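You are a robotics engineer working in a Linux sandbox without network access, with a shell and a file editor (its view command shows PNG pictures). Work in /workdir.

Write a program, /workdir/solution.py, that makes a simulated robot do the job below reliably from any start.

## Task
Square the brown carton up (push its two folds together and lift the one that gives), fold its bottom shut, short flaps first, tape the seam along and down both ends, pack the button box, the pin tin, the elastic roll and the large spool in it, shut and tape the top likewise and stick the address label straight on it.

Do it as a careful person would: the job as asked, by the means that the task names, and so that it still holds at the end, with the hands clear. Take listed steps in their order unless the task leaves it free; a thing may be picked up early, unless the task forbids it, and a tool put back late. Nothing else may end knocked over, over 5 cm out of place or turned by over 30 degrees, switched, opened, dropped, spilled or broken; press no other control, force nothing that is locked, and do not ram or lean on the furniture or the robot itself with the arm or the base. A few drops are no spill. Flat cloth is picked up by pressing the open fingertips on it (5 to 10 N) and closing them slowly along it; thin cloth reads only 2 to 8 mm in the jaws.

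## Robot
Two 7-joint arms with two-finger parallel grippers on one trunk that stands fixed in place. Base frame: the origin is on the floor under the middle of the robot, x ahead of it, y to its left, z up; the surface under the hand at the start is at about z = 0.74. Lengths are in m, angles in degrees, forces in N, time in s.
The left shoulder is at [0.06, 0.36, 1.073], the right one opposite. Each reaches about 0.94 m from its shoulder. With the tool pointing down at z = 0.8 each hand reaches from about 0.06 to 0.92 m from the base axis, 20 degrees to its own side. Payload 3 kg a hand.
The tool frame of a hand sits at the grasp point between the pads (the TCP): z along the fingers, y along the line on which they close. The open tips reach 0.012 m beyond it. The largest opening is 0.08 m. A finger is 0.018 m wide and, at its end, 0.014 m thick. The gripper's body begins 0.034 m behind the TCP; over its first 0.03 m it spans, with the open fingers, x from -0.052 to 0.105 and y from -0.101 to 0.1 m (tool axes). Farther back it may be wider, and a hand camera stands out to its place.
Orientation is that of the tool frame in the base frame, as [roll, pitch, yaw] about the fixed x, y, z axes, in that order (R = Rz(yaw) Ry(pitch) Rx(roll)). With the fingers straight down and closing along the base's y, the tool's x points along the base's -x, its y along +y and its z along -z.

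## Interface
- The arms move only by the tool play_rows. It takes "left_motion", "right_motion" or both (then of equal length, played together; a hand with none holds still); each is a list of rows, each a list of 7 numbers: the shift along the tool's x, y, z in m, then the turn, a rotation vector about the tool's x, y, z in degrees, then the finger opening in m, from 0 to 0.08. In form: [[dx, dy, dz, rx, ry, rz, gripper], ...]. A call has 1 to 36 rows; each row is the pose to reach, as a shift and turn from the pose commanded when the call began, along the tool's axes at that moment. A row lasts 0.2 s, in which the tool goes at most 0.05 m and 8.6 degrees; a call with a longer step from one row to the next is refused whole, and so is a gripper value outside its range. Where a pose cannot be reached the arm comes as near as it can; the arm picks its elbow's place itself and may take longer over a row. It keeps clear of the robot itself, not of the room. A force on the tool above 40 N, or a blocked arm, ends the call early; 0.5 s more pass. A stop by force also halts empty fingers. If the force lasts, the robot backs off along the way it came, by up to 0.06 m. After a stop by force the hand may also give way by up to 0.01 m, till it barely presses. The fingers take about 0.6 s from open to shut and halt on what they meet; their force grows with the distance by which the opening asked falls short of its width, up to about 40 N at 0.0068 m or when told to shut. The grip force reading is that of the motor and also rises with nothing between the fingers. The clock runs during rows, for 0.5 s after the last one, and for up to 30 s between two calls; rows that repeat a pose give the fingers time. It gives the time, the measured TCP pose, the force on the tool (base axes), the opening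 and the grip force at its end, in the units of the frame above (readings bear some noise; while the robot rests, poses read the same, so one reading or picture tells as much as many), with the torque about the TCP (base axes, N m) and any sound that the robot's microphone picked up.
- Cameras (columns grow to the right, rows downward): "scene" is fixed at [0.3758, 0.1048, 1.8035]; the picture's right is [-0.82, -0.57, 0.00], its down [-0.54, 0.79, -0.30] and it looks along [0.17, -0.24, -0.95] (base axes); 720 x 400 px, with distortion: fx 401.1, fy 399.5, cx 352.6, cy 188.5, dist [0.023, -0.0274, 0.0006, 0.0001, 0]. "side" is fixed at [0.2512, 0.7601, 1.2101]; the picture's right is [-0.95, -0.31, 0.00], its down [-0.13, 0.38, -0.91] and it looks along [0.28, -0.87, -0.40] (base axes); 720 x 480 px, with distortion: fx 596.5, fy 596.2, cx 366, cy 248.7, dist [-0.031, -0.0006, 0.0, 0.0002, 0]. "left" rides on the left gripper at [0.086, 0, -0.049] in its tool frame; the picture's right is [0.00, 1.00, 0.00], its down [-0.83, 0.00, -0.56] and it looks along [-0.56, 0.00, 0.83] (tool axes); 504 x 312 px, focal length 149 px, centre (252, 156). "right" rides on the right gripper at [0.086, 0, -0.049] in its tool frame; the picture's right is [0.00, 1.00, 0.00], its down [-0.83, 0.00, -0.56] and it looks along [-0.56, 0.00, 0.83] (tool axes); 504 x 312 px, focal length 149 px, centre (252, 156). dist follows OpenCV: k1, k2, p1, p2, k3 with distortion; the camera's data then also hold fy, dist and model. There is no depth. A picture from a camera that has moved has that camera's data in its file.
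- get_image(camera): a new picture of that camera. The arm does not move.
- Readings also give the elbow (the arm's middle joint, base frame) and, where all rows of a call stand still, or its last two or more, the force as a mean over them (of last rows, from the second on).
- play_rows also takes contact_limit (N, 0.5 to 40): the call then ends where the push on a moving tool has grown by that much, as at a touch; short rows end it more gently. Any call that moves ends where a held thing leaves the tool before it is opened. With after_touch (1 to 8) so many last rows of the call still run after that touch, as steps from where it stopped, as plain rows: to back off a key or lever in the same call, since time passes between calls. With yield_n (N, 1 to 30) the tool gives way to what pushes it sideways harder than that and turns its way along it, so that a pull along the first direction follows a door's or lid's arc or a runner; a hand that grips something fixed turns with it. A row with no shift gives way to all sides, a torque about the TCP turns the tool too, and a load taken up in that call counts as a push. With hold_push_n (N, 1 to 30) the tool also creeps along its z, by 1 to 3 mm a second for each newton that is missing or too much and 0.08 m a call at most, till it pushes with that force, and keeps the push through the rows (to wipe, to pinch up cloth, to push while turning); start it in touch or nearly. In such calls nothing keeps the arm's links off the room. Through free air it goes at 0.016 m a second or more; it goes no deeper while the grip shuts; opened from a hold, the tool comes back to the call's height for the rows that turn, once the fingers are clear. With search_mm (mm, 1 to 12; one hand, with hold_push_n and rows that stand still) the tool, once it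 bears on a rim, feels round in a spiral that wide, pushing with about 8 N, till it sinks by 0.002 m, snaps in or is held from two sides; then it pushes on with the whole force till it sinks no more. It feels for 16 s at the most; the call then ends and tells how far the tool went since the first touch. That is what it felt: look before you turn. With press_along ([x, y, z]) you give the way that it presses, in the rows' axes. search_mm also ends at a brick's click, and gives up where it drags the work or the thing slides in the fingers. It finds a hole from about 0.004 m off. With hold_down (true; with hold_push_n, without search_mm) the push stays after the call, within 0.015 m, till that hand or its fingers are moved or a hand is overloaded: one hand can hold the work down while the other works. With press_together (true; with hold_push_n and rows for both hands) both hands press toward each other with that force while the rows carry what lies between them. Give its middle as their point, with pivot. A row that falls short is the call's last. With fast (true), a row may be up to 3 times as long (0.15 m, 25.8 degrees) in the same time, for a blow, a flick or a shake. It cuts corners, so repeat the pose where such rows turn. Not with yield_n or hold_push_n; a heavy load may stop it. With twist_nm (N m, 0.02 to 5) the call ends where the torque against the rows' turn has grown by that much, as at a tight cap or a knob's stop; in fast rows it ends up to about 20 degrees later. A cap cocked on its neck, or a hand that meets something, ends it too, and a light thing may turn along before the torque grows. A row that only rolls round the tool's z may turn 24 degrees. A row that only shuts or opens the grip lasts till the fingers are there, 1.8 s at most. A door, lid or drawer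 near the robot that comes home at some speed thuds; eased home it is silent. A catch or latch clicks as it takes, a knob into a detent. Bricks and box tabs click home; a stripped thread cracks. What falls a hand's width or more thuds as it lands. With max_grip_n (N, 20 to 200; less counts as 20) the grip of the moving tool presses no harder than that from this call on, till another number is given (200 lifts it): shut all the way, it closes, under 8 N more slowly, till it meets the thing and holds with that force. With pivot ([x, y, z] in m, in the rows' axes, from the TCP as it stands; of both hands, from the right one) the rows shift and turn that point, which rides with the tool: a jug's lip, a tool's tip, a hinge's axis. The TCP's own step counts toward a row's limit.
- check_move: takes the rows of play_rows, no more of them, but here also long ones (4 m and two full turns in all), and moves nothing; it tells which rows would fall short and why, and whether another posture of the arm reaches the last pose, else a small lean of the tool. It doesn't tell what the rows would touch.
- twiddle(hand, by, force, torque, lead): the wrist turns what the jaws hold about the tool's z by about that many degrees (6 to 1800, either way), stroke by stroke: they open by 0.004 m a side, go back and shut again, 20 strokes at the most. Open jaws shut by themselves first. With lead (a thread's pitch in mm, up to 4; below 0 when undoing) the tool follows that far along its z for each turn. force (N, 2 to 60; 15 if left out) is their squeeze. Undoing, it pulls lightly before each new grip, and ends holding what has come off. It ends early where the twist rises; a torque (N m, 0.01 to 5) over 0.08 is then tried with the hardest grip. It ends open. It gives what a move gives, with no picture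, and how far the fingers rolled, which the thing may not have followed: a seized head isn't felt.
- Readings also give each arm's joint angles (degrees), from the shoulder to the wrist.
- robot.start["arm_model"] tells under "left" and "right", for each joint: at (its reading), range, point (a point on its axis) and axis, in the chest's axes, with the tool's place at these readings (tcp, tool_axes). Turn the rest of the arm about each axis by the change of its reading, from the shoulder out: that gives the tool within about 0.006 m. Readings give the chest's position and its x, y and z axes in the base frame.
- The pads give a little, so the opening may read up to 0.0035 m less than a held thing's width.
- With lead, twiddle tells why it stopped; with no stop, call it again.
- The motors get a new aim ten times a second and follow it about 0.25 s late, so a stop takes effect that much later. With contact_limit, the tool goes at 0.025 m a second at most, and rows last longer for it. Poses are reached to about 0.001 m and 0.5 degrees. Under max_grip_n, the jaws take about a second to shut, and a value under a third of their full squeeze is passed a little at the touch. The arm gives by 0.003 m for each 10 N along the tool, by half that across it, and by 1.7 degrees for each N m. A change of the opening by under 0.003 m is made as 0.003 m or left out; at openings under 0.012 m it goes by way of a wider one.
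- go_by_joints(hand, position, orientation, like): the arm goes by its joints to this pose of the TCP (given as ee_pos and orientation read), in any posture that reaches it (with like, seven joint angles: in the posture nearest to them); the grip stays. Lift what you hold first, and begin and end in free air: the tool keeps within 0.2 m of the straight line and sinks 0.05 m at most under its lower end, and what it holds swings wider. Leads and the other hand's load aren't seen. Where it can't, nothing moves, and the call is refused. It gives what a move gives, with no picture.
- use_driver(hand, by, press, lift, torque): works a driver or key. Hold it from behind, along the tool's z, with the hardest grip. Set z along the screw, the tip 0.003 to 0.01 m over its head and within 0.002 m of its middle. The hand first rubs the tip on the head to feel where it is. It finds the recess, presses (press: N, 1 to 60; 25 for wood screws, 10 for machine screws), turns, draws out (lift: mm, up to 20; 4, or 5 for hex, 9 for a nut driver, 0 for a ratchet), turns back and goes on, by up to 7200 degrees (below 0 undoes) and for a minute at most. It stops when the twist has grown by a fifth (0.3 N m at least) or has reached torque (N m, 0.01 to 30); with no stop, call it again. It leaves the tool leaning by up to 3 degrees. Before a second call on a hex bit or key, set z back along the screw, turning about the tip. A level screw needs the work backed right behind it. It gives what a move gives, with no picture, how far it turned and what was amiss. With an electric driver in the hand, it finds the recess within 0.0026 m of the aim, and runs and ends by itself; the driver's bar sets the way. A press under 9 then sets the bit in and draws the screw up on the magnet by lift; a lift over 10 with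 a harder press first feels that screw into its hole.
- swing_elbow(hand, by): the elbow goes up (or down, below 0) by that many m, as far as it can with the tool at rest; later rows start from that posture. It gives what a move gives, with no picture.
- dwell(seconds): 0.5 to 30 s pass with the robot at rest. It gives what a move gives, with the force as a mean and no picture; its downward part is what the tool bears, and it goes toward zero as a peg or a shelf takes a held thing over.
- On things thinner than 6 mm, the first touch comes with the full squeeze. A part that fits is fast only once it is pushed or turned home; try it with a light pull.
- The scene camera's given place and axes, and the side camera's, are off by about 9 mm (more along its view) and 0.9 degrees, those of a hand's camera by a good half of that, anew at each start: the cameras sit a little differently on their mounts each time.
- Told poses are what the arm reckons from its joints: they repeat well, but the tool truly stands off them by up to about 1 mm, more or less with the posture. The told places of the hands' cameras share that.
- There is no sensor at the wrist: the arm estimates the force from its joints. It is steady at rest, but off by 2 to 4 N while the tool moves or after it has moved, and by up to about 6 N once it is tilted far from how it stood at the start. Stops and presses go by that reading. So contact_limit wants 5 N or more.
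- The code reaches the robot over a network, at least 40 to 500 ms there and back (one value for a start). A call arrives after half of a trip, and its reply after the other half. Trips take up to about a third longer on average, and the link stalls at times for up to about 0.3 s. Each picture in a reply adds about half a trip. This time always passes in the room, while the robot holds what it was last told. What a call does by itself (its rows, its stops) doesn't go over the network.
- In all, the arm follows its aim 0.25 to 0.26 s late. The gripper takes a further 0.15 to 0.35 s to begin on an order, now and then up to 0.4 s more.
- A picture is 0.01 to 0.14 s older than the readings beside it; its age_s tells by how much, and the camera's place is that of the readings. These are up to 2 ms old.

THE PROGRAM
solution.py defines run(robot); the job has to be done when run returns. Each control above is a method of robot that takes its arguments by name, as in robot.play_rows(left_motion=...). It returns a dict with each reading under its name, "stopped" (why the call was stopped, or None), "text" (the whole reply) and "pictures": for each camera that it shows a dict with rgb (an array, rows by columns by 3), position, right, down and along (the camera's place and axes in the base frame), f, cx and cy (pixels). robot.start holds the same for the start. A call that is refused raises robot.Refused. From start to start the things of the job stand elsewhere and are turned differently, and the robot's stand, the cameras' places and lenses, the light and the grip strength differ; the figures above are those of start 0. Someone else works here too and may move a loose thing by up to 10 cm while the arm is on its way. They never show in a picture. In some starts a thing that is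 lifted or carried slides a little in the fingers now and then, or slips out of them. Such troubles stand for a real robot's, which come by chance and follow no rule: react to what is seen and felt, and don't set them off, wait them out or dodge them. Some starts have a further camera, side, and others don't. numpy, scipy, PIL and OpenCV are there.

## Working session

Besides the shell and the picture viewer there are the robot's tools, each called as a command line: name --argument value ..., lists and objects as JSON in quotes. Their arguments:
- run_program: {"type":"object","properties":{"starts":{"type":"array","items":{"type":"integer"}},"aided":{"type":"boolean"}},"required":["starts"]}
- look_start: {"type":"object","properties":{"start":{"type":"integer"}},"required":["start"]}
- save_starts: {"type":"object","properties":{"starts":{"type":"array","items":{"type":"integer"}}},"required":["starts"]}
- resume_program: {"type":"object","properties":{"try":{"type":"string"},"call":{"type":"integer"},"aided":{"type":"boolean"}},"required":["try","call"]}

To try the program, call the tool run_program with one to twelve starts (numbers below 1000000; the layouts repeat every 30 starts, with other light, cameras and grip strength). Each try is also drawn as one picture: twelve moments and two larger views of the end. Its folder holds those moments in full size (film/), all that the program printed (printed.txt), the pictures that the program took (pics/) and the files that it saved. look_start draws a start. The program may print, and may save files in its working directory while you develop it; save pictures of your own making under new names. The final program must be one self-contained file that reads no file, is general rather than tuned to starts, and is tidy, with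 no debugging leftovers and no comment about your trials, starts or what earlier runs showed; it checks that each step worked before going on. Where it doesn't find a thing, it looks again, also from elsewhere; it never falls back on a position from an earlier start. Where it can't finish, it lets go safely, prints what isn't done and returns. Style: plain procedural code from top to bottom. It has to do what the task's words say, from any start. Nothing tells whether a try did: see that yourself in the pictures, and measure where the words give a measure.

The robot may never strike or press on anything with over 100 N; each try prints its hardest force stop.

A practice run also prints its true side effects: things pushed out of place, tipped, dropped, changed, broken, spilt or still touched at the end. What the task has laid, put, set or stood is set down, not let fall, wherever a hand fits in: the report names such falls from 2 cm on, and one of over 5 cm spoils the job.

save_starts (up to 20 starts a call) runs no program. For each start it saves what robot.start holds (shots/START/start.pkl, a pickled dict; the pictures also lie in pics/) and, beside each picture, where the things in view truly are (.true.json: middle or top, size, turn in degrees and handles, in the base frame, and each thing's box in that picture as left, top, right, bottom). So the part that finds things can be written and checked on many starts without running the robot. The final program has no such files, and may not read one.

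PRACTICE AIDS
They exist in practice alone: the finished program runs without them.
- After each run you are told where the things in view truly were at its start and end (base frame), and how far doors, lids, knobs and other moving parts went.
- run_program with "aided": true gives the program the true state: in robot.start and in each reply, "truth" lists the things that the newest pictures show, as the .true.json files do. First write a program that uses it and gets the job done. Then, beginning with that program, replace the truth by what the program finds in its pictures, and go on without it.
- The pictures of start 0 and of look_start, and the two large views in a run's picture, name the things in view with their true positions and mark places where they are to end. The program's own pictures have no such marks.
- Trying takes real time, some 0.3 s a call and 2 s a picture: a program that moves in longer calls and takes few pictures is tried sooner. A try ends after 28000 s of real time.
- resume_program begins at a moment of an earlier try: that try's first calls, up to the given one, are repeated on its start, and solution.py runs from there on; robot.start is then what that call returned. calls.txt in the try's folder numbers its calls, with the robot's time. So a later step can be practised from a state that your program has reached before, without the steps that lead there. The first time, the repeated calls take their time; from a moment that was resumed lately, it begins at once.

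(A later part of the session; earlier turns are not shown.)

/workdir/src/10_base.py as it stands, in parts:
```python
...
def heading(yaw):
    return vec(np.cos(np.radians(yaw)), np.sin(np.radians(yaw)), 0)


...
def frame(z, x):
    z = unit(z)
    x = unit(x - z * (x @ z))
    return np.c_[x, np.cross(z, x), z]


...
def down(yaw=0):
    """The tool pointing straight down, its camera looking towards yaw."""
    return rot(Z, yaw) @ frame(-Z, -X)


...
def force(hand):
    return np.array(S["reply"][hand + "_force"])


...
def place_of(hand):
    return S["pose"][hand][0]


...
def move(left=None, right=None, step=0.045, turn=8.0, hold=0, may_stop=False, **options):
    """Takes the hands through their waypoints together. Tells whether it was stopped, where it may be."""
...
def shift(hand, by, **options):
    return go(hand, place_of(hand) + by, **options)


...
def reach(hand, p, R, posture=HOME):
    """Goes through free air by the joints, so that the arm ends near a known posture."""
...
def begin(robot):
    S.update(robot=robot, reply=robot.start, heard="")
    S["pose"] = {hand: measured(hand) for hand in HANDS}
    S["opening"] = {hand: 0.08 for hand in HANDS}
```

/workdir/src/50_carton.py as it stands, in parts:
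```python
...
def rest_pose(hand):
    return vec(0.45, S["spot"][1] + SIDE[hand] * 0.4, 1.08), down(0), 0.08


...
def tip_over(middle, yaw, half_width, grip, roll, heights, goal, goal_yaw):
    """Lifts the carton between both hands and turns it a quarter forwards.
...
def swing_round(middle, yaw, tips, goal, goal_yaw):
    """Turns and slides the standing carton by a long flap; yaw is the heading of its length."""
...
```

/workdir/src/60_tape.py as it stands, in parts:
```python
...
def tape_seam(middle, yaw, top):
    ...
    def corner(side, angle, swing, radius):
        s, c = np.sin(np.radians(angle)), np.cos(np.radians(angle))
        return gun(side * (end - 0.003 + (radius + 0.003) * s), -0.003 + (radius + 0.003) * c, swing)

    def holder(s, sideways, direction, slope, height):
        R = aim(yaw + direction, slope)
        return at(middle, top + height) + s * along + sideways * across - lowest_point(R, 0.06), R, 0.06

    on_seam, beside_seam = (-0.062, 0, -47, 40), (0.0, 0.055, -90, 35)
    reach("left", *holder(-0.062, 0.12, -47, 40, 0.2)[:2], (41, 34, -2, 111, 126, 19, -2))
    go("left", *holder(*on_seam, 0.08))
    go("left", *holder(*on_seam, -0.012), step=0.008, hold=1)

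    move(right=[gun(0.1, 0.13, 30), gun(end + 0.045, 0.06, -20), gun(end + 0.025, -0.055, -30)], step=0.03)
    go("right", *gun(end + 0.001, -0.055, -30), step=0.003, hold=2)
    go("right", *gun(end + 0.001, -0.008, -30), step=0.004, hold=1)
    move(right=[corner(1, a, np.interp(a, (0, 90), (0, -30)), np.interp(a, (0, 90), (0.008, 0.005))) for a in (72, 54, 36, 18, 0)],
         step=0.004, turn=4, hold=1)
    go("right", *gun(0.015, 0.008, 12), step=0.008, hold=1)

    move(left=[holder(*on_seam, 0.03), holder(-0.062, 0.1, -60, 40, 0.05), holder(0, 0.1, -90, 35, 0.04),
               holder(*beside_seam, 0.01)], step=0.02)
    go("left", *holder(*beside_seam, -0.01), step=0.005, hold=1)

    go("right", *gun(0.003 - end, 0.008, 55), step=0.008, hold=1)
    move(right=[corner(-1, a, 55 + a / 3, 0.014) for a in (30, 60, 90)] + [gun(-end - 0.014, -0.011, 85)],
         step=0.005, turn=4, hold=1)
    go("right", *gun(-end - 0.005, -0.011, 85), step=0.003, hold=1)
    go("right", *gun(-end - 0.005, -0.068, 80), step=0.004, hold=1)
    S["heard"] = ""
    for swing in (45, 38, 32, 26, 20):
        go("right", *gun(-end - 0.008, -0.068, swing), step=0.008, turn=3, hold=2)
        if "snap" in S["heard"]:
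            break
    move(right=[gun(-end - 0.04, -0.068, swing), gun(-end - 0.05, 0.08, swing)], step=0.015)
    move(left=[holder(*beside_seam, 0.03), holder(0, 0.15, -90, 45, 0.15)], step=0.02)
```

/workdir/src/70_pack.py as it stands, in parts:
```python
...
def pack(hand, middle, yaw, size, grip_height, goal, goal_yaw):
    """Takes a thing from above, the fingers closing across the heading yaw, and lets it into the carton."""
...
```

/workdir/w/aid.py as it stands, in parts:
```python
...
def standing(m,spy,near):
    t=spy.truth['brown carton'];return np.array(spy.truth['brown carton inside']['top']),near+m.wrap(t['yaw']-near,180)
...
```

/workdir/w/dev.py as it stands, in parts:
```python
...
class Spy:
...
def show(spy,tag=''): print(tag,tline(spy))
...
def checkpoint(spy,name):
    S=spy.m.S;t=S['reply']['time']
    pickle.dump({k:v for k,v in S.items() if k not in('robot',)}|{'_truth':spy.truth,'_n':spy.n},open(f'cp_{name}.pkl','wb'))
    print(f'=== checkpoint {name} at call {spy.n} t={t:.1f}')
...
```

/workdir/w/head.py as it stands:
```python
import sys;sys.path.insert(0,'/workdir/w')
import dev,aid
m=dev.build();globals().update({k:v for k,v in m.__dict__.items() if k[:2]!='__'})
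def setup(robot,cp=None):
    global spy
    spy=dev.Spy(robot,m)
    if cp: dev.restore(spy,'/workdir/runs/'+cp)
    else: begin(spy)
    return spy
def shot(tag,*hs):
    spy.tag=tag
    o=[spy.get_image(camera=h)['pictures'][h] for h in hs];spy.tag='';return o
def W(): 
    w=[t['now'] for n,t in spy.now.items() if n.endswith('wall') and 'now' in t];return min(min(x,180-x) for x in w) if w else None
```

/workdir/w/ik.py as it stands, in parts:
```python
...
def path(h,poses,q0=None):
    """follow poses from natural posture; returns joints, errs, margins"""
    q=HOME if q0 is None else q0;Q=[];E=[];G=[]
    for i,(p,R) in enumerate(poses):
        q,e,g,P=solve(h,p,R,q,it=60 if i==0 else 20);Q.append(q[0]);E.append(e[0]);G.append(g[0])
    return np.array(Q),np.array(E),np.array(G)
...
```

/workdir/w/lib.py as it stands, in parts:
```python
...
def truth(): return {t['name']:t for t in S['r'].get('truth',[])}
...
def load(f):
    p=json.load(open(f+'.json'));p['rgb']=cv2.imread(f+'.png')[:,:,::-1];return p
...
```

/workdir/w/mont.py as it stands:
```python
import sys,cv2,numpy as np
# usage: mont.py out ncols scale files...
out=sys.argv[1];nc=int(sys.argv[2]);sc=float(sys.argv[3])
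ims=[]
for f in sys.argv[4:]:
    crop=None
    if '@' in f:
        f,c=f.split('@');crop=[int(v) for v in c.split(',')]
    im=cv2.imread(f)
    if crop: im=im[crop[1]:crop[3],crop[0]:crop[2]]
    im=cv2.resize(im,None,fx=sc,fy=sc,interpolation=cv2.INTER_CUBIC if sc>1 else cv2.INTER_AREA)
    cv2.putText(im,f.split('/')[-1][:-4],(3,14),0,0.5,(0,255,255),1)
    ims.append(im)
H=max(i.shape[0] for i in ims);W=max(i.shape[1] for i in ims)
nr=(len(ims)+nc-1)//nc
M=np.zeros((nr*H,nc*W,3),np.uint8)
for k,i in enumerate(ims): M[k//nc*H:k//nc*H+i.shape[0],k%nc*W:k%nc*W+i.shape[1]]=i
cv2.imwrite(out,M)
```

View /workdir/w/a.png

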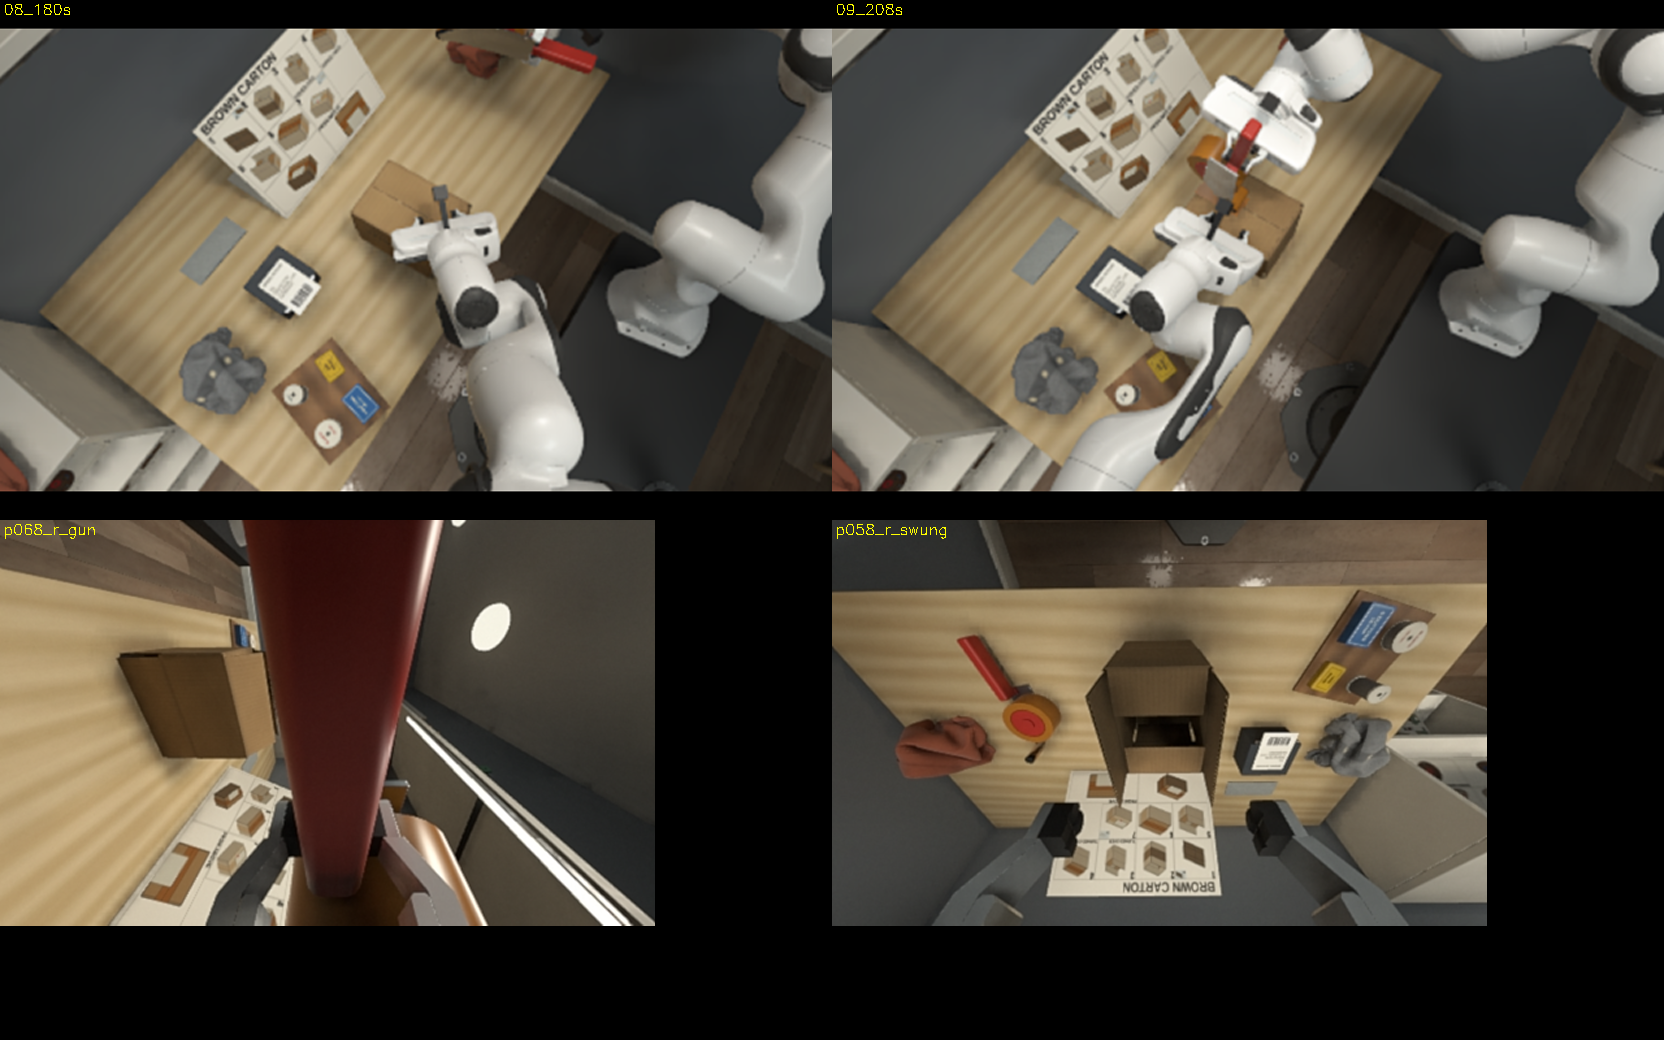

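```bash
cd /workdir && sed -i 's/    im=cv2.imread(f)/    import glob;f=glob.glob(f)[0];im=cv2.imread(f)/' w/mont.py && python3 w/mont.py w/a.png 2 1.1 'runs/057_start0/p097*.png' 'runs/057_start0/p107*.png' 'runs/057_start0/p108*.png' 'runs/057_start0/p109*.png@150,150,650,460'
```

```text
(no output)
```

View /workdir/w/a.png

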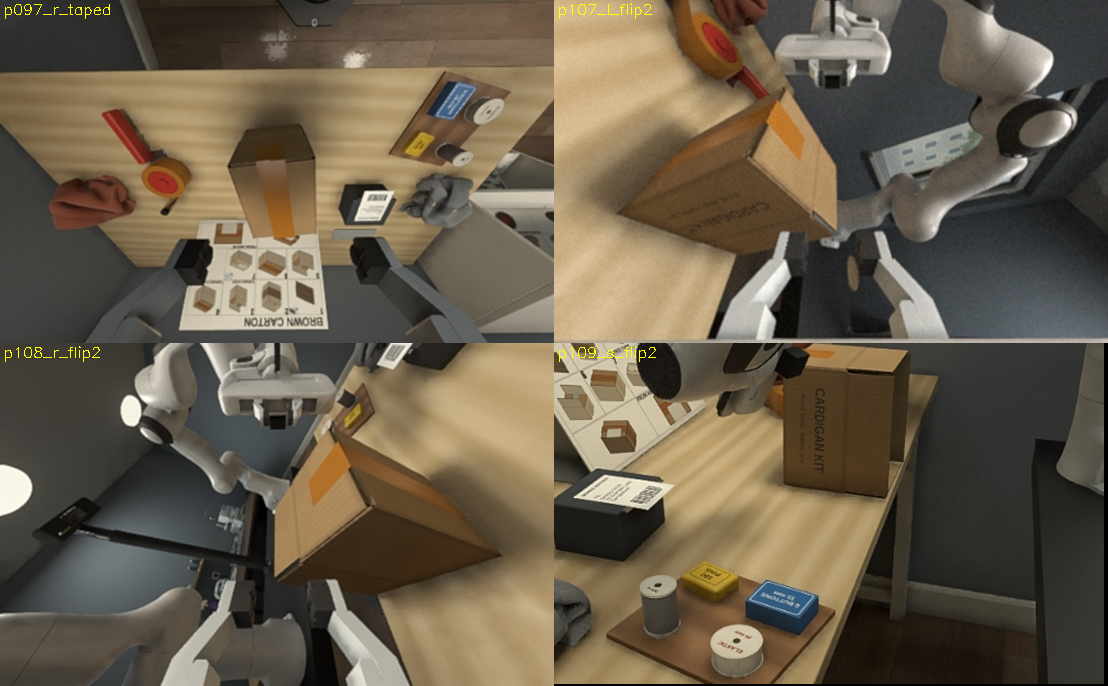

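```bash
cd /workdir && cat >> w/head.py <<'E'
def adopt(robot,cp,n,openings):
    """resume between checkpoints"""
    global spy
    import pickle
    spy=dev.Spy(robot,m);d=pickle.load(open('/workdir/runs/'+cp,'rb'));T=d.pop('_truth');T.update(spy.now);spy.truth=T;spy.n=n;S.update(d);begin(spy);S['opening']=dict(zip(HANDS,openings));return spy
E
cat > solution.py <<'E'
import sys;sys.path.insert(0,'/workdir/w')
from head import *
def run(robot):
    spy=adopt(robot,'057_start0/cp_gun.pkl',82,(0.06,0))
    middle,yaw,top=vec(0.583,-0.2,0),3,0.914
    along, across = heading(yaw), heading(yaw + 90)
    end = HALF_LONG + CARD / 2
    def gun(s, height, swing):
        R = rot(across, -swing) @ frame(across, Z)
        return at(middle, top + height) + s * along - R @ ROLLER, R
    def st(o,h,sw):
        S['heard']='';go('right',*gun(-end-o,h,sw),step=0.005,turn=3,hold=1);print(o,h,sw,np.round(force('right')),S['heard'],spy.now['brown carton']['centre']);return 'snap' in S['heard']
    for a in [(0.009,-0.068,60),(0.009,-0.068,42),(0.009,-0.073,42),(0.009,-0.078,40),(0.009,-0.083,40),(0.009,-0.088,40),(0.009,-0.093,40),(0.009,-0.098,40),(0.009,-0.103,40),(0.014,-0.103,32),(0.018,-0.103,24),(0.024,-0.103,24),(0.03,-0.103,24),(0.04,-0.103,24)]:
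        if st(*a): break
    shift('right',-0.03*X);shift('right',0.1*Z)
E
```

```text
(no output)
```

resume_program --try "057_start0" --call 82 --aided true

```text
start 0: the program ran to its end; ended at 251 s after 16 calls; force stops 0; side effects: np carton front bottom is still touched; np gun is still touched; picture: runs/058_start0/film.png
truly, at the start (base frame, m): brown carton middle [0.58, -0.15, 0.742], turned -90.0 degrees; button box middle [0.453, 0.183, 0.76], turned -11.0 degrees; brown carton inside top [0.535, -0.15, 0.813], turned -90.0 degrees; pin tin middle [0.554, 0.158, 0.758], turned -19.0 degrees; elastic roll middle [0.474, 0.268, 0.76], turned -14.0 degrees; large spool middle [0.575, 0.244, 0.776], turned -14.0 degrees; address label middle [0.719, 0.07, 0.815], turned -90.0 degrees; notions board middle [0.514, 0.213, 0.744], turned -14.0 degrees; grey cardigan middle [0.745, 0.309, 0.768], its own corners (two of the hem, then the upper outer ends) [[0.753, 0.383, 0.743], [0.815, 0.23, 0.743], [0.744, 0.255, 0.745], [0.688, 0.311, 0.742]], the middle of its top edge [0.802, 0.337, 0.742], 16% lying open; brown carton back top flap middle [0.666, -0.29, 0.751], turned to 0.0 degrees (shut 90.0, open 0.0); brown carton back wall middle [0.58, -0.29, 0.751], turned to 178.0 degrees (shut 90.0, open 0.0); brown carton back bottom flap middle [0.494, -0.29, 0.751], turned to 0.0 degrees (shut 90.0, open 0.0); label feeder middle [0.745, 0.07, 0.777], turned -90.0 degrees; brown carton front top flap middle [0.666, -0.15, 0.742], turned to 0.0 degrees (shut 90.0, open 0.0); brown carton left top flap middle [0.662, -0.12, 0.748], turned to 0.0 degrees (shut 90.0, open 0.0); brown carton left wall middle [0.58, -0.12,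 0.748], turned to 2.0 degrees (shut 90.0, open 0.0)
truly, at the end (base frame, m): brown carton middle [0.615, -0.123, 0.861], turned -171.0 degrees; button box middle [0.453, 0.183, 0.76], turned -11.0 degrees; pin tin middle [0.554, 0.158, 0.758], turned -19.0 degrees; elastic roll middle [0.474, 0.268, 0.76], turned -14.0 degrees; large spool middle [0.575, 0.244, 0.776], turned -14.0 degrees; address label middle [0.719, 0.07, 0.815], turned -90.0 degrees; brown carton front bottom flap middle [0.62, -0.158, 0.912], turned to 90.3 degrees (shut 90.0, open 0.0); red tape gun middle [0.399, -0.208, 1.063], turned 2.0 degrees; brown carton right bottom flap middle [0.559, -0.206, 0.908], turned to 90.0 degrees (shut 90.0, open 0.0); brown carton back bottom flap middle [0.629, -0.23, 0.912], turned to 90.1 degrees (shut 90.0, open 0.0); brown carton right wall middle [0.524, -0.211, 0.861], turned to 88.7 degrees (shut 90.0, open 0.0); brown carton left bottom flap middle [0.69, -0.183, 0.908], turned to 90.0 degrees (shut 90.0, open 0.0); brown carton front top flap middle [0.615, -0.124, 0.775], turned to 1.5 degrees (shut 90.0, open 0.0); brown carton left wall middle [0.725, -0.178, 0.861], turned to 88.7 degrees (shut 90.0, open 0.0); brown carton right top flap middle [0.524, -0.211, 0.779], turned to -0.0 degrees (shut 90.0, open 0.0); brown carton left top flap middle [0.725, -0.178, 0.779], turned to 0.0 degrees (shut 90.0, open 0.0)
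truly, parts that move: brown carton back top flap turns from 90 (shut) to 0 (open) degrees: 0 at the start, 0 to 0 on the way, 0 at the end; brown carton back wall turns from 90 (shut) to 0 (open) degrees: 178 at the start, 91.2 to 178 on the way, 91.3 at the end; brown carton back bottom flap turns from 90 (shut) to 0 (open) degrees: 0 at the start, 0 to 90.4 on the way, 90.1 at the end; brown carton front top flap turns from 90 (shut) to 0 (open) degrees: 0 at the start, 0 to 2.8 on the way, 1.5 at the end; brown carton left top flap turns from 90 (shut) to 0 (open) degrees: 0 at the start, 0 to 0 on the way, 0 at the end; brown carton left wall turns from 90 (shut) to 0 (open) degrees: 2 at the start, 2 to 88.8 on the way, 88.7 at the end; brown carton front bottom flap turns from 90 (shut) to 0 (open) degrees: 51.5 at the start, 51.5 to 90.4 on the way, 90.3 at the end; brown carton left bottom flap turns from 90 (shut) to 0 (open) degrees: 87.7 at the start, 87.7 to 90.6 on the way, 90 at the end
0.009 -0.068 60 [-3.  1. -0.]  [0.583, -0.125, 0.861]
0.009 -0.068 42 [-3.  3. -1.]  [0.583, -0.125, 0.861]
0.009 -0.073 42 [-2.  2.  1.]  [0.583, -0.125, 0.861]
0.009 -0.078 40 [-8.  1.  3.]  [0.585, -0.125, 0.861]
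0.009 -0.083 40 [-6.  0.  5.]  [0.587, -0.126, 0.861]
0.009 -0.088 40 [-6.  1.  4.]  [0.589, -0.125, 0.861]
0.009 -0.093 40 [-6.  1.  4.]  [0.592, -0.126, 0.861]
0.009 -0.098 40 [-7. -0.  3.]  [0.593, -0.126, 0.861]
0.009 -0.103 40 [-6.  2.  4.]  [0.595, -0.126, 0.861]
0.014 -0.103 32 [-2.  2.  0.]  [0.605, -0.126, 0.861]
0.018 -0.103 24 [-7. -0.  6.]  [0.615, -0.123, 0.861]
0.024 -0.103 24 [ 1.  2. -0.]  [0.615, -0.123, 0.861]
0.03 -0.103 24 [ 2.  2. -0.]  [0.615, -0.123, 0.861]
0.04 -0.103 24 [0. 2. 0.]  [0.615, -0.123, 0.861]
```

```bash
cd /workdir && cut -c1-150 runs/047_start0/printed.txt | tail -n +15 | head -14; cat > solution.py <<'E'
import sys;sys.path.insert(0,'/workdir/w')
from head import *
def run(robot):
    spy=adopt(robot,'057_start0/cp_gun.pkl',81,(0.06,0))
    middle,yaw,top=vec(0.583,-0.2,0),3,0.914
    along, across = heading(yaw), heading(yaw + 90)
    end = HALF_LONG + CARD / 2
    def gun(s, height, swing):
        R = rot(across, -swing) @ frame(across, Z)
        return at(middle, top + height) + s * along - R @ ROLLER, R
    def st(o,h,sw):
        S['heard']='';go('right',*gun(-end-o,h,sw),step=0.004,turn=3,hold=1);print(o,h,sw,np.round(force('right')),S['heard'],spy.now['brown carton']['centre']);return 'snap' in S['heard']
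    for a in [(0.004,-0.058,80),(0.006,-0.058,60),(0.006,-0.058,45),(0.006,-0.058,41),(0.006,-0.058,37),(0.006,-0.058,33),(0.007,-0.058,29),(0.008,-0.058,25),(0.010,-0.058,20),(0.012,-0.058,15)]:
        if st(*a): break
    for k in range(3): S['heard']='';shift('right',-0.01*X);print(S['heard'])
    for k in range(8): S['heard']='';shift('right',0.02*Z);print(k,S['heard'])
    move(left=(place_of('left')+0.1*Z,None));reach('left',*rest_pose('left')[:2]);go('right',vec(0.45,-0.5,1.2))
    go('left',vec(0.42,-0.19,1.0),down(0),0.08);shot('cut','left')
E
```

```text
([0.584, -0.099, 0.861], -176.0, 90)
20 F [-0.7  0.6 -0.4] w 0.0218 err [-1.5  0.8 -0.3] 0.2 []
35 F [-2.1  0.1 -2. ] w 0.0218 err [-1.9  1.3 -1.4] 0.4 []
45 F [-1.4  1.3 -0.9] w 0.0218 err [-1.7  1.1 -0.9] 0.6 []
50 F [-2.6  0.3 -0.8] w 0.0218 err [-2.2  1.2 -0.7] 0.7 ['snap']
([0.585, -0.099, 0.861], -176.0, 90)
away F [-0.5  1.3 -1.2] w 0.0218 err [-1.4  1.4 -1. ] 0.3 []
([0.585, -0.099, 0.861], -176.0, 90)
 centre [-0.0484  0.0175  0.001 ] handle [ 0.0446  0.0001 -0.0003] w 0.0218 40.2 tq [ 0.209  -0.2472  0.5625]
```

resume_program --try "057_start0" --call 81 --aided true

```text
start 0: the program ran to its end; ended at 255 s after 21 calls; force stops 0; side effects: np gun is still touched; picture: runs/059_start0/film.png
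truly, at the start (base frame, m): brown carton middle [0.58, -0.15, 0.742], turned -90.0 degrees; button box middle [0.453, 0.183, 0.76], turned -11.0 degrees; brown carton inside top [0.535, -0.15, 0.813], turned -90.0 degrees; pin tin middle [0.554, 0.158, 0.758], turned -19.0 degrees; elastic roll middle [0.474, 0.268, 0.76], turned -14.0 degrees; large spool middle [0.575, 0.244, 0.776], turned -14.0 degrees; address label middle [0.719, 0.07, 0.815], turned -90.0 degrees; notions board middle [0.514, 0.213, 0.744], turned -14.0 degrees; grey cardigan middle [0.745, 0.309, 0.768], its own corners (two of the hem, then the upper outer ends) [[0.753, 0.383, 0.743], [0.815, 0.23, 0.743], [0.744, 0.255, 0.745], [0.688, 0.311, 0.742]], the middle of its top edge [0.802, 0.337, 0.742], 16% lying open; brown carton back top flap middle [0.666, -0.29, 0.751], turned to 0.0 degrees (shut 90.0, open 0.0); brown carton back wall middle [0.58, -0.29, 0.751], turned to 178.0 degrees (shut 90.0, open 0.0); brown carton back bottom flap middle [0.494, -0.29, 0.751], turned to 0.0 degrees (shut 90.0, open 0.0); label feeder middle [0.745, 0.07, 0.777], turned -90.0 degrees; brown carton front top flap middle [0.666, -0.15, 0.742], turned to 0.0 degrees (shut 90.0, open 0.0); brown carton left top flap middle [0.662, -0.12, 0.748], turned to 0.0 degrees (shut 90.0, open 0.0); brown carton left wall middle [0.58, -0.12, 0.748], turned to 2.0 degrees (shut 90.0, open 0.0)
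truly, at the end (base frame, m): brown carton middle [0.587, -0.126, 0.861], turned -174.0 degrees; button box middle [0.453, 0.183, 0.76], turned -11.0 degrees; brown carton inside top [0.594, -0.197, 0.906], turned -174.0 degrees; pin tin middle [0.554, 0.158, 0.758], turned -19.0 degrees; elastic roll middle [0.474, 0.268, 0.76], turned -14.0 degrees; large spool middle [0.575, 0.244, 0.776], turned -14.0 degrees; address label middle [0.719, 0.07, 0.815], turned -90.0 degrees; red tape gun middle [0.487, -0.498, 1.181], turned 2.0 degrees; brown carton right bottom flap middle [0.526, -0.205, 0.908], turned to 90.0 degrees (shut 90.0, open 0.0); brown carton right wall middle [0.491, -0.208, 0.861], turned to 88.7 degrees (shut 90.0, open 0.0); brown carton front bottom flap middle [0.59, -0.162, 0.912], turned to 90.3 degrees (shut 90.0, open 0.0); brown carton back bottom flap middle [0.594, -0.234, 0.912], turned to 90.1 degrees (shut 90.0, open 0.0); brown carton right top flap middle [0.491, -0.208, 0.779], turned to -0.0 degrees (shut 90.0, open 0.0); brown carton back wall middle [0.598, -0.269, 0.861], turned to 91.3 degrees (shut 90.0, open 0.0); brown carton left bottom flap middle [0.658, -0.19, 0.908], turned to 90.0 degrees (shut 90.0, open 0.0); brown carton front top flap middle [0.587, -0.127, 0.775], turned to 1.7 degrees (shut 90.0, open 0.0)
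truly, parts that move: brown carton back top flap turns from 90 (shut) to 0 (open) degrees: 0 at the start, 0 to 0 on the way, 0 at the end; brown carton back wall turns from 90 (shut) to 0 (open) degrees: 178 at the start, 91.2 to 178 on the way, 91.3 at the end; brown carton back bottom flap turns from 90 (shut) to 0 (open) degrees: 0 at the start, 0 to 90.4 on the way, 90.1 at the end; brown carton front top flap turns from 90 (shut) to 0 (open) degrees: 0 at the start, 0 to 2.8 on the way, 1.7 at the end; brown carton left top flap turns from 90 (shut) to 0 (open) degrees: 0 at the start, 0 to 0 on the way, 0 at the end; brown carton left wall turns from 90 (shut) to 0 (open) degrees: 2 at the start, 2 to 88.8 on the way, 88.7 at the end; brown carton front bottom flap turns from 90 (shut) to 0 (open) degrees: 51.5 at the start, 51.5 to 90.4 on the way, 90.3 at the end; brown carton left bottom flap turns from 90 (shut) to 0 (open) degrees: 87.7 at the start, 87.7 to 90.6 on the way, 90 at the end
0.004 -0.058 80 [-6.  2. -0.] heard: rip [0.586, -0.125, 0.861]
0.006 -0.058 60 [-1.  1. -0.]  [0.587, -0.126, 0.861]
0.006 -0.058 45 [-3.  1. -1.]  [0.587, -0.126, 0.861]
0.006 -0.058 41 [-4.  2. -0.]  [0.587, -0.126, 0.861]
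0.006 -0.058 37 [-5.  1.  2.] heard: snap [0.587, -0.126, 0.861]



0 
1 
2 
3 
4 
5 
6 
7
```

```bash
cd /workdir && python3 - <<'E'
s=open('src/60_tape.py').read()
a=s.index('    on_seam, beside_seam =')
s=s[:a]+'''    def roll_on_wall(side, heights, swing, gap, push):
        """Rolls over an end wall, closing in wherever the push on it is too light. Returns the last gap."""
        free = force("right") @ along
        for height in heights:
            go("right", *gun(side * (end + gap), height, swing), step=0.004, hold=1)
            while side * (force("right") @ along - free) < push and gap > -0.008:
                gap -= 0.0015
                go("right", *gun(side * (end + gap), height, swing), hold=1)
        return gap

'''+s[a:]
a=s.index('    go("right", *gun(end + 0.001, -0.055, -30)');b=s.index('    go("right", *gun(0.015, 0.008, 12)')
s=s[:a]+'''    S["heard"] = ""
    gap = roll_on_wall(1, (-0.055, -0.035, -0.008), -30, 0.004, 4.5)
    move(right=[corner(1, a, -a / 3, np.interp(a, (0, 90), (0.008, gap + 0.003))) for a in (72, 54, 36, 18, 0)],
         step=0.004, turn=4, hold=1)
'''+s[b:]
a=s.index('    go("right", *gun(-end - 0.005, -0.011, 85)');b=s.index('    move(right=[gun(-end - 0.04')
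s=s[:a]+'''    gap = roll_on_wall(-1, (-0.011, -0.025, -0.042, -0.058), 82, 0.007, 4.5)
    S["heard"] = ""
    for swing in (42, 37, 32, 27, 22, 17):
        go("right", *gun(-end - gap - 0.002, -0.058, swing), step=0.012, turn=4, hold=1)
        if "snap" in S["heard"]:
            break
'''+s[b:]
s=s.replace("gun(-end - 0.04, -0.068, swing)","gun(-end - 0.04, -0.058, swing)").replace("holder(*beside_seam, -0.01)","holder(*beside_seam, -0.013)")
open('src/60_tape.py','w').write(s)
E
cat > solution.py <<'E'
import sys;sys.path.insert(0,'/workdir/w')
from head import *
def run(robot):
    spy=setup(robot,'057_start0/cp_flip2.pkl')
    tip_over(S['spot'],0,0.0737,(-0.03,0.02),-80,(0.104,0.132,0.0535),S['spot'],0);dev.show(spy);dev.checkpoint(spy,'flip3')
    reach('left',*rest_pose('left')[:2]);reach('right',at(S['spot'],1.08)-0.1*X,down(0));go('right',opening=0.08);shot('upright','right')
    c,yaw=aid.standing(m,spy,0);print(c,yaw)
    swing_round(c,yaw,0.915,S['spot'],90);dev.show(spy)
    go('right',at(S['spot'],1.08)-0.1*X,down(0),0.08);shot('upright90','right')
    reach('right',*rest_pose('right')[:2]);dev.checkpoint(spy,'ready')
    c,yaw=aid.standing(m,spy,90);print(c,yaw);u=heading(yaw);v=heading(yaw+90)
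    T=spy.truth
    for n,dy,size,h,off in(('button box',0,0.048,0.016,-0.062*u),('pin tin',90,0.06,0.016,0.062*u+0.033*v),('elastic roll',0,0.054,0.016,0.062*u-0.033*v),('large spool',0,0.04,0.048,0*u)):
        t=T[n];pack('left',np.array(t['centre']),t['yaw']+dy,size,h,c+off,-45 if 'roll' in n else 0 if dy==0 else -90)
        print(n,spy.truth[n]['centre'],spy.truth[n]['tilt'])
    dev.checkpoint(spy,'packed')
    go('left',at(c,1.05)-0.08*X,down(0),0.08);shot('packed','left')
E
```

```text
(no output)
```

resume_program --try "057_start0" --call 106 --aided true

```text
start 0: the program crashed; ended at 361 s after 34 calls; force stops 0; side effects: np buttons broken; np buttons was dropped, not set down; button box was let fall 14 cm into its place; picture: runs/060_start0/film.png
truly, at the start (base frame, m): brown carton middle [0.58, -0.15, 0.742], turned -90.0 degrees; button box middle [0.453, 0.183, 0.76], turned -11.0 degrees; brown carton inside top [0.535, -0.15, 0.813], turned -90.0 degrees; pin tin middle [0.554, 0.158, 0.758], turned -19.0 degrees; elastic roll middle [0.474, 0.268, 0.76], turned -14.0 degrees; large spool middle [0.575, 0.244, 0.776], turned -14.0 degrees; address label middle [0.719, 0.07, 0.815], turned -90.0 degrees; notions board middle [0.514, 0.213, 0.744], turned -14.0 degrees; grey cardigan middle [0.745, 0.309, 0.768], its own corners (two of the hem, then the upper outer ends) [[0.753, 0.383, 0.743], [0.815, 0.23, 0.743], [0.744, 0.255, 0.745], [0.688, 0.311, 0.742]], the middle of its top edge [0.802, 0.337, 0.742], 16% lying open; brown carton back top flap middle [0.666, -0.29, 0.751], turned to 0.0 degrees (shut 90.0, open 0.0); brown carton back wall middle [0.58, -0.29, 0.751], turned to 178.0 degrees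 (shut 90.0, open 0.0); brown carton back bottom flap middle [0.494, -0.29, 0.751], turned to 0.0 degrees (shut 90.0, open 0.0); label feeder middle [0.745, 0.07, 0.777], turned -90.0 degrees; brown carton front top flap middle [0.666, -0.15, 0.742], turned to 0.0 degrees (shut 90.0, open 0.0); brown carton left top flap middle [0.662, -0.12, 0.748], turned to 0.0 degrees (shut 90.0, open 0.0); brown carton left wall middle [0.58, -0.12, 0.748], turned to 2.0 degrees (shut 90.0, open 0.0)
truly, at the end (base frame, m): brown carton middle [0.44, -0.243, 0.792], turned 89.0 degrees; button box middle [0.512, -0.298, 0.759], turned 0.0 degrees; brown carton inside top [0.512, -0.243, 0.748], turned 89.0 degrees; pin tin middle [0.55, 0.073, 0.75], turned -27.0 degrees; elastic roll middle [0.474, 0.268, 0.76], turned -14.0 degrees; large spool middle [0.575, 0.244, 0.776], turned -14.0 degrees; address label middle [0.719, 0.07, 0.815], turned -90.0 degrees; brown carton right top flap middle [0.513, -0.14, 0.875], turned to -0.0 degrees (shut 90.0, open 0.0); notions board middle [0.514, 0.213, 0.744], turned -14.0 degrees; brown carton right wall middle [0.513, -0.14, 0.792], turned to 88.7 degrees (shut 90.0, open 0.0); label feeder middle [0.745, 0.07, 0.777], turned -90.0 degrees; brown carton back top flap middle [0.583, -0.241, 0.879], turned to 0.7 degrees (shut 90.0, open 0.0); brown carton front top flap middle [0.44, -0.243, 0.879], turned to 0.2 degrees (shut 90.0, open 0.0); brown carton right bottom flap middle [0.514, -0.176, 0.746], turned to 89.9 degrees (shut 90.0, open 0.0); brown carton left top flap middle [0.511, -0.345, 0.875], turned to -1.4 degrees (shut 90.0, open 0.0); brown carton back wall middle [0.584, -0.241, 0.792], turned to 91.3 degrees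 (shut 90.0, open 0.0)
truly, parts that move: brown carton back top flap turns from 90 (shut) to 0 (open) degrees: 0 at the start, 0 to 0.7 on the way, 0.7 at the end; brown carton back wall turns from 90 (shut) to 0 (open) degrees: 178 at the start, 91.3 to 178 on the way, 91.3 at the end; brown carton back bottom flap turns from 90 (shut) to 0 (open) degrees: 0 at the start, 0 to 90.3 on the way, 90 at the end; brown carton front top flap turns from 90 (shut) to 0 (open) degrees: 0 at the start, 0 to 2.4 on the way, 0.2 at the end; brown carton left top flap turns from 90 (shut) to 0 (open) degrees: 0 at the start, -1.4 to 10.8 on the way, -1.4 at the end; brown carton left wall turns from 90 (shut) to 0 (open) degrees: 2 at the start, 2 to 88.7 on the way, 88.7 at the end; brown carton front bottom flap turns from 90 (shut) to 0 (open) degrees: 90.3 at the start, 90.2 to 90.3 on the way, 90.2 at the end; brown carton right bottom flap turns from 90 (shut) to 0 (open) degrees: 90.2 at the start, 89.9 to 90.2 on the way, 89.9 at the end
 C[0.51,-0.158,0.792] -1/90 Bb=90 Bf=90 Br=90 Wb=91 Wl=89 Wr=89
=== checkpoint flip3 at call 114 t=303.9
[ 0.509 -0.23   0.748] -1.0
 C[0.439,-0.23,0.792] 90/90 Bf=90 Bl=90 Wb=91 Wl=89 Wr=89
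=== checkpoint ready at call 127 t=328.7
[ 0.51  -0.23   0.748] 90.0
button box [0.512, -0.298, 0.759] 0
Traceback (most recent call last):
  File "solution.py", line 14, in run
    t=T[n];pack('left',np.array(t['centre']),t['yaw']+dy,size,h,c+off,-45 if 'roll' in n else 0 if dy==0 else -90)
           ~~~~^^^^^^^^^^^^^^^^^^^^^^^^^^^^^^^^^^^^^^^^^^^^^^^^^^^^^^^^^^^^^^^^^^^^^^^^^^^^^^^^^^^^^^^^^^^^^^^^^^^
  File "main", line 489, in pack
  File "main", line 157, in move
m.Trouble: stopped in row 14 (left hand): the held thing left the tool; the commanded pose is now the measured one
```

```bash
cd /workdir && cut -c1-290 runs/060_start0/log.txt | sed 's/B[bflr]=9[01]//g; s/W[blr]=[0-9]*//g' | grep -v "pack:.*w[0-9.]* .*F\[. . .\]" | head -50
```

```text
#107 t=291 tip_over:313 L[ 0.487 -0.118 0.892] F[0 0 3] w29.6 j[ 23 31 16 126 136 64 -70] e1.30 R[ 0.485 -0.343 0.892] F[-2 2 6] w29.9 j[-12 25 -15 139 80 97 -65] e1.33  C[0.513,-0.158,0.844] -91/91       
#108 t=292 tip_over:315 L[ 0.487 -0.13 0.863] F[-3 1 4] w29.6 j[ 24 36 16 122 137 65 -72] e1.28 R[ 0.485 -0.33 0.863] F[0 1 6] w29.9 j[-11 29 -13 138 82 96 -68] e1.31  C[0.513,-0.158,0.844] -91/91       
#109 t=294 tip_over:316 L[ 0.488 -0.143 0.863] F[-3 12 8] w29.2 j[ 25 37 16 121 138 64 -72] e1.28 R[ 0.486 -0.318 0.864] F[ 2 -8 5] w29.9 j[-10 29 -12 139 84 95 -68] e1.31  C[0.514,-0.159,0.844] -92/91       
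#110 t=295 tip_over:317 L[ 0.489 -0.142 0.87 ] F[-2 10 1] w29.6 j[ 25 36 16 121 138 63 -72] e1.28 R[ 0.485 -0.317 0.873] F[ 0 -7 5] w29.9 j[-10 27 -12 140 84 95 -67] e1.32  C[0.514,-0.159,0.851] -86/90       
#111 t=299 tip_over:318 L[ 0.531 -0.143 0.825] F[-2 10 3] w29.9 j[ 16 47 23 105 104 50 34] e1.23 R[ 0.53 -0.319 0.826] F[ 3 -7 3] w30.3 j[ -4 36 -14 123 72 90 29] e1.28  C[0.511,-0.159,0.799] -2/89       
#112 t=301 tip_over:322 L[ 0.531 -0.144 0.818] F[-3 10 8] w30.3 j[ 16 48 23 104 104 50 34] e1.23 R[ 0.529 -0.319 0.818] F[ 2 -8 3] w30.3 j[ -4 38 -13 122 72 90 28] e1.28  C[0.511,-0.159,0.792] -2/90       
#113 t=302 tip_over:323 L[ 0.531 -0.13 0.816] F[0 0 2] w29.6 j[ 15 48 23 106 104 51 33] e1.23 R[ 0.528 -0.331 0.817] F[1 2 3] w29.9 j[ -5 38 -14 121 71 91 28] e1.27  C[0.51,-0.158,0.792] -1/90       
#114 t=304 tip_over:324 L[ 0.53 -0.092 0.956] F[-1 0 1] w29.6 j[ 9 26 25 119 100 52 46] e1.33 R[ 0.528 -0.368 0.958] F[2 2 3] w29.9 j[ -7 20 -18 125 64 98 40] e1.34  C[0.51,-0.158,0.792] -1/90      
#115 t=307 reach:187 L[0.45 0.17 1.08] F[-1 -2 1] w29.6 j[ 23 -20 3 139 1 62 25] e1.40  C[0.51,-0.158,0.792] -1/90     
#116 t=309 reach:187 R[ 0.409 -0.23 1.08 ] F[ 0 0 -1] w29.9 j[ 21 -32 0 148 0 64 21] e1.39  C[0.51,-0.158,0.792] -1/90     
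#117 t=311 run:6 R[ 0.41 -0.23 1.08] F[ 2 2 -1] w79.9 j[ 21 -32 0 148 0 63 21] e1.39  C[0.51,-0.158,0.792] -1/90     
#119 t=313 swing_round:373 R[ 0.511 -0.157 0.962] F[ 1 -1 0] w50.0 j[ 22 0 3 136 0 44 25] e1.39  C[0.51,-0.158,0.792] -1/90     
#120 t=314 swing_round:374 R[ 0.511 -0.157 0.902] F[-1 -1 0] w50.0 j[ 21 7 3 138 0 34 26] e1.38  C[0.51,-0.158,0.792] -1/90     
#121 t=316 swing_round:375 R[ 0.511 -0.157 0.902] F[-1 -1 0] w3.1 j[ 21 7 3 138 0 34 26] e1.38  C[0.51,-0.156,0.792] -1/90     
#122 t=320 swing_round:378 R[ 0.438 -0.229 0.902] F[1 2 3] w3.1 j[ 19 -7 0 156 0 31 -71] e1.40  C[0.439,-0.23,0.792] 90/90     
#123 t=322 swing_round:379 R[ 0.439 -0.228 0.901] F[0 1 0] w40.1 j[ 19 -6 0 156 0 31 -71] e1.40  C[0.439,-0.23,0.792] 90/90     
#124 t=324 swing_round:380 R[ 0.439 -0.229 0.962] F[0 0 0] w40.1 j[ 19 -16 0 154 0 42 -71] e1.40  C[0.439,-0.23,0.792] 90/90     
#125 t=326 run:9 R[ 0.41 -0.23 1.08] F[ 0 0 -1] w79.9 j[ 5 -33 14 148 8 63 13] e1.38  C[0.439,-0.23,0.792] 90/90    
#127 t=329 reach:187 R[ 0.45 -0.631 1.08 ] F[0 0 0] w79.9 j[-11 -14 -22 131 -6 62 -30] e1.40  C[0.439,-0.23,0.792] 90/90  
#128 t=331 pack:483 L[0.453 0.184 0.814] F[-2 0 2] w72.1 j[ 23 13 1 150 0 17 14] e1.36  C[0.439,-0.23,0.792] 90/90  
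#129 t=333 pack:484 L[0.453 0.184 0.764] F[-1 0 3] w72.1 j[ 23 22 1 148 -1 10 14] e1.33  C[0.439,-0.23,0.792] 90/90   
#130 t=335 pack:485 L[0.453 0.184 0.764] F[-1 0 3] w43.2 j[ 23 22 1 148 -1 10 14] e1.33 !! heard: crack C[0.439,-0.23,0.792] 90/90   
#131 t=336 pack:488 L[0.453 0.184 0.784] F[-1 -1 -1] w43.2 j[ 23 18 1 149 -1 12 14] e1.35  C[0.439,-0.23,0.792] 90/90   
#132 t=342 pack:489 L[ 0.511 -0.292 0.999] F[-1 1 2] w43.2 j[52 59 10 37 -9 84 58] e1.16  C[0.439,-0.23,0.792] 90/90     
#133 t=345 pack:490 L[ 0.512 -0.297 0.901] F[-4 0 23] w43.2 j[50 60 10 52 -9 67 58] e1.16  C[0.439,-0.236,0.803] 90/90    Tl=11  
#134 t=347 pack:491 L[ 0.512 -0.297 0.901] F[ 0 -1 1] w60.2 j[50 60 10 52 -9 67 58] e1.16 !! heard: thud C[0.44,-0.243,0.792] 89/90     
#135 t=348 pack:492 L[ 0.511 -0.291 0.999] F[-1 0 2] w60.2 j[52 59 10 37 -8 84 57] e1.17  C[0.44,-0.243,0.792] 89/90     
#136 t=352 pack:483 L[0.555 0.159 0.814] F[0 0 1] w79.9 j[ 28 24 -5 130 4 26 90] e1.33  C[0.44,-0.243,0.792] 89/90   
#137 t=354 pack:484 L[0.555 0.159 0.764] F[-1 0 2] w79.9 j[ 27 31 -4 128 5 21 90] e1.30  C[0.44,-0.243,0.792] 89/90   
#138 t=356 pack:485 L[0.555 0.159 0.764] F[0 0 2] w59.2 j[ 27 31 -4 128 5 21 90] e1.30  C[0.44,-0.243,0.792] 89/90   
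#139 t=358 pack:488 L[0.554 0.159 0.784] F[0 0 0] w59.2 j[ 27 28 -5 129 5 23 90] e1.31  C[0.44,-0.243,0.792] 89/90   
#140 t=361 pack:489 L[0.533 0.072 1. ] F[1 1 2] w0.0 j[ 32 6 -1 122 0 52 60] e1.38 !! heard: thud | stopped in row 14 (left hand): the held thing left the tool; the commanded pose is now the measured one C[0.44,-0.243,0.792] 89/90   
```

```bash
cd /workdir && grep -ho "[BT][bflr]=-[0-9][0-9]\+" runs/*/printed.txt | sort | uniq -c | sort -t= -k2 -n | head -12; grep -l "[BT][bflr]=-4" runs/*/printed.txt; python3 - <<'E'
import json
d=json.load(open('/workdir/shots/0/pics/000_scene.true.json')) if __import__('os').path.exists('/workdir/shots/0/pics/000_scene.true.json') else None
import glob
f=glob.glob('/workdir/shots/0/**/*scene*.true.json',recursive=True)[0];d=json.load(open(f))
for t in (d if isinstance(d,list) else d.get('things',d)):
    if t['name'] in('brown carton','brown carton inside','button box','pin tin','elastic roll','large spool','address label','brown carton back top flap'): print(t)
E
```

```text
      1 Bl=-55
      1 Br=-53
      1 Bl=-43
      1 Br=-43
      1 Br=-29
      1 Bl=-28
      1 Bl=-26
      1 Br=-25
      1 Bl=-16
      1 Br=-16
runs/036_start0/printed.txt
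{'name': 'brown carton', 'centre': [0.58, -0.15, 0.742], 'size': [0.2, 0.101, 0.004], 'yaw': -90.0, 'tilt': 0, 'foot_top_z': [0.74, 0.743]}
{'name': 'button box', 'centre': [0.453, 0.183, 0.76], 'size': [0.07, 0.048, 0.024], 'yaw': -11.0, 'tilt': 0, 'foot_top_z': [0.748, 0.772], 'box': [295, 306, 329, 342]}
{'name': 'brown carton inside', 'top': [0.535, -0.15, 0.813], 'size': [0.188, 0.128], 'yaw': -90.0}
{'name': 'pin tin', 'centre': [0.554, 0.158, 0.758], 'size': [0.06, 0.044, 0.02], 'yaw': -19.0, 'tilt': 0, 'foot_top_z': [0.748, 0.768], 'box': [272, 277, 299, 306]}
{'name': 'elastic roll', 'centre': [0.474, 0.268, 0.76], 'size': [0.054, 0.054, 0.024], 'yaw': -14.0, 'tilt': 0, 'foot_top_z': [0.748, 0.772], 'box': [277, 337, 297, 362]}
{'name': 'large spool', 'centre': [0.575, 0.244, 0.776], 'size': [0.04, 0.04, 0.056], 'yaw': -14.0, 'tilt': 0, 'foot_top_z': [0.748, 0.804], 'box': [245, 308, 267, 324]}
{'name': 'address label', 'centre': [0.719, 0.07, 0.815], 'size': [0.076, 0.114, 0.0], 'yaw': -90.0, 'tilt': 0, 'foot_top_z': [0.814, 0.816], 'box': [223, 199, 278, 248]}
{'name': 'brown carton back top flap', 'centre': [0.666, -0.29, 0.751], 'handles': [[0.694, -0.29, 0.751]], 'moves': 'turns', 'axis': [0.0, 1.0, 0.0], 'pivot': [0.631, -0.29, 0.751], 'now': 0.0, 'shut_open': [90.0, 0.0], 'box': [319, 105, 378, 169]}
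```

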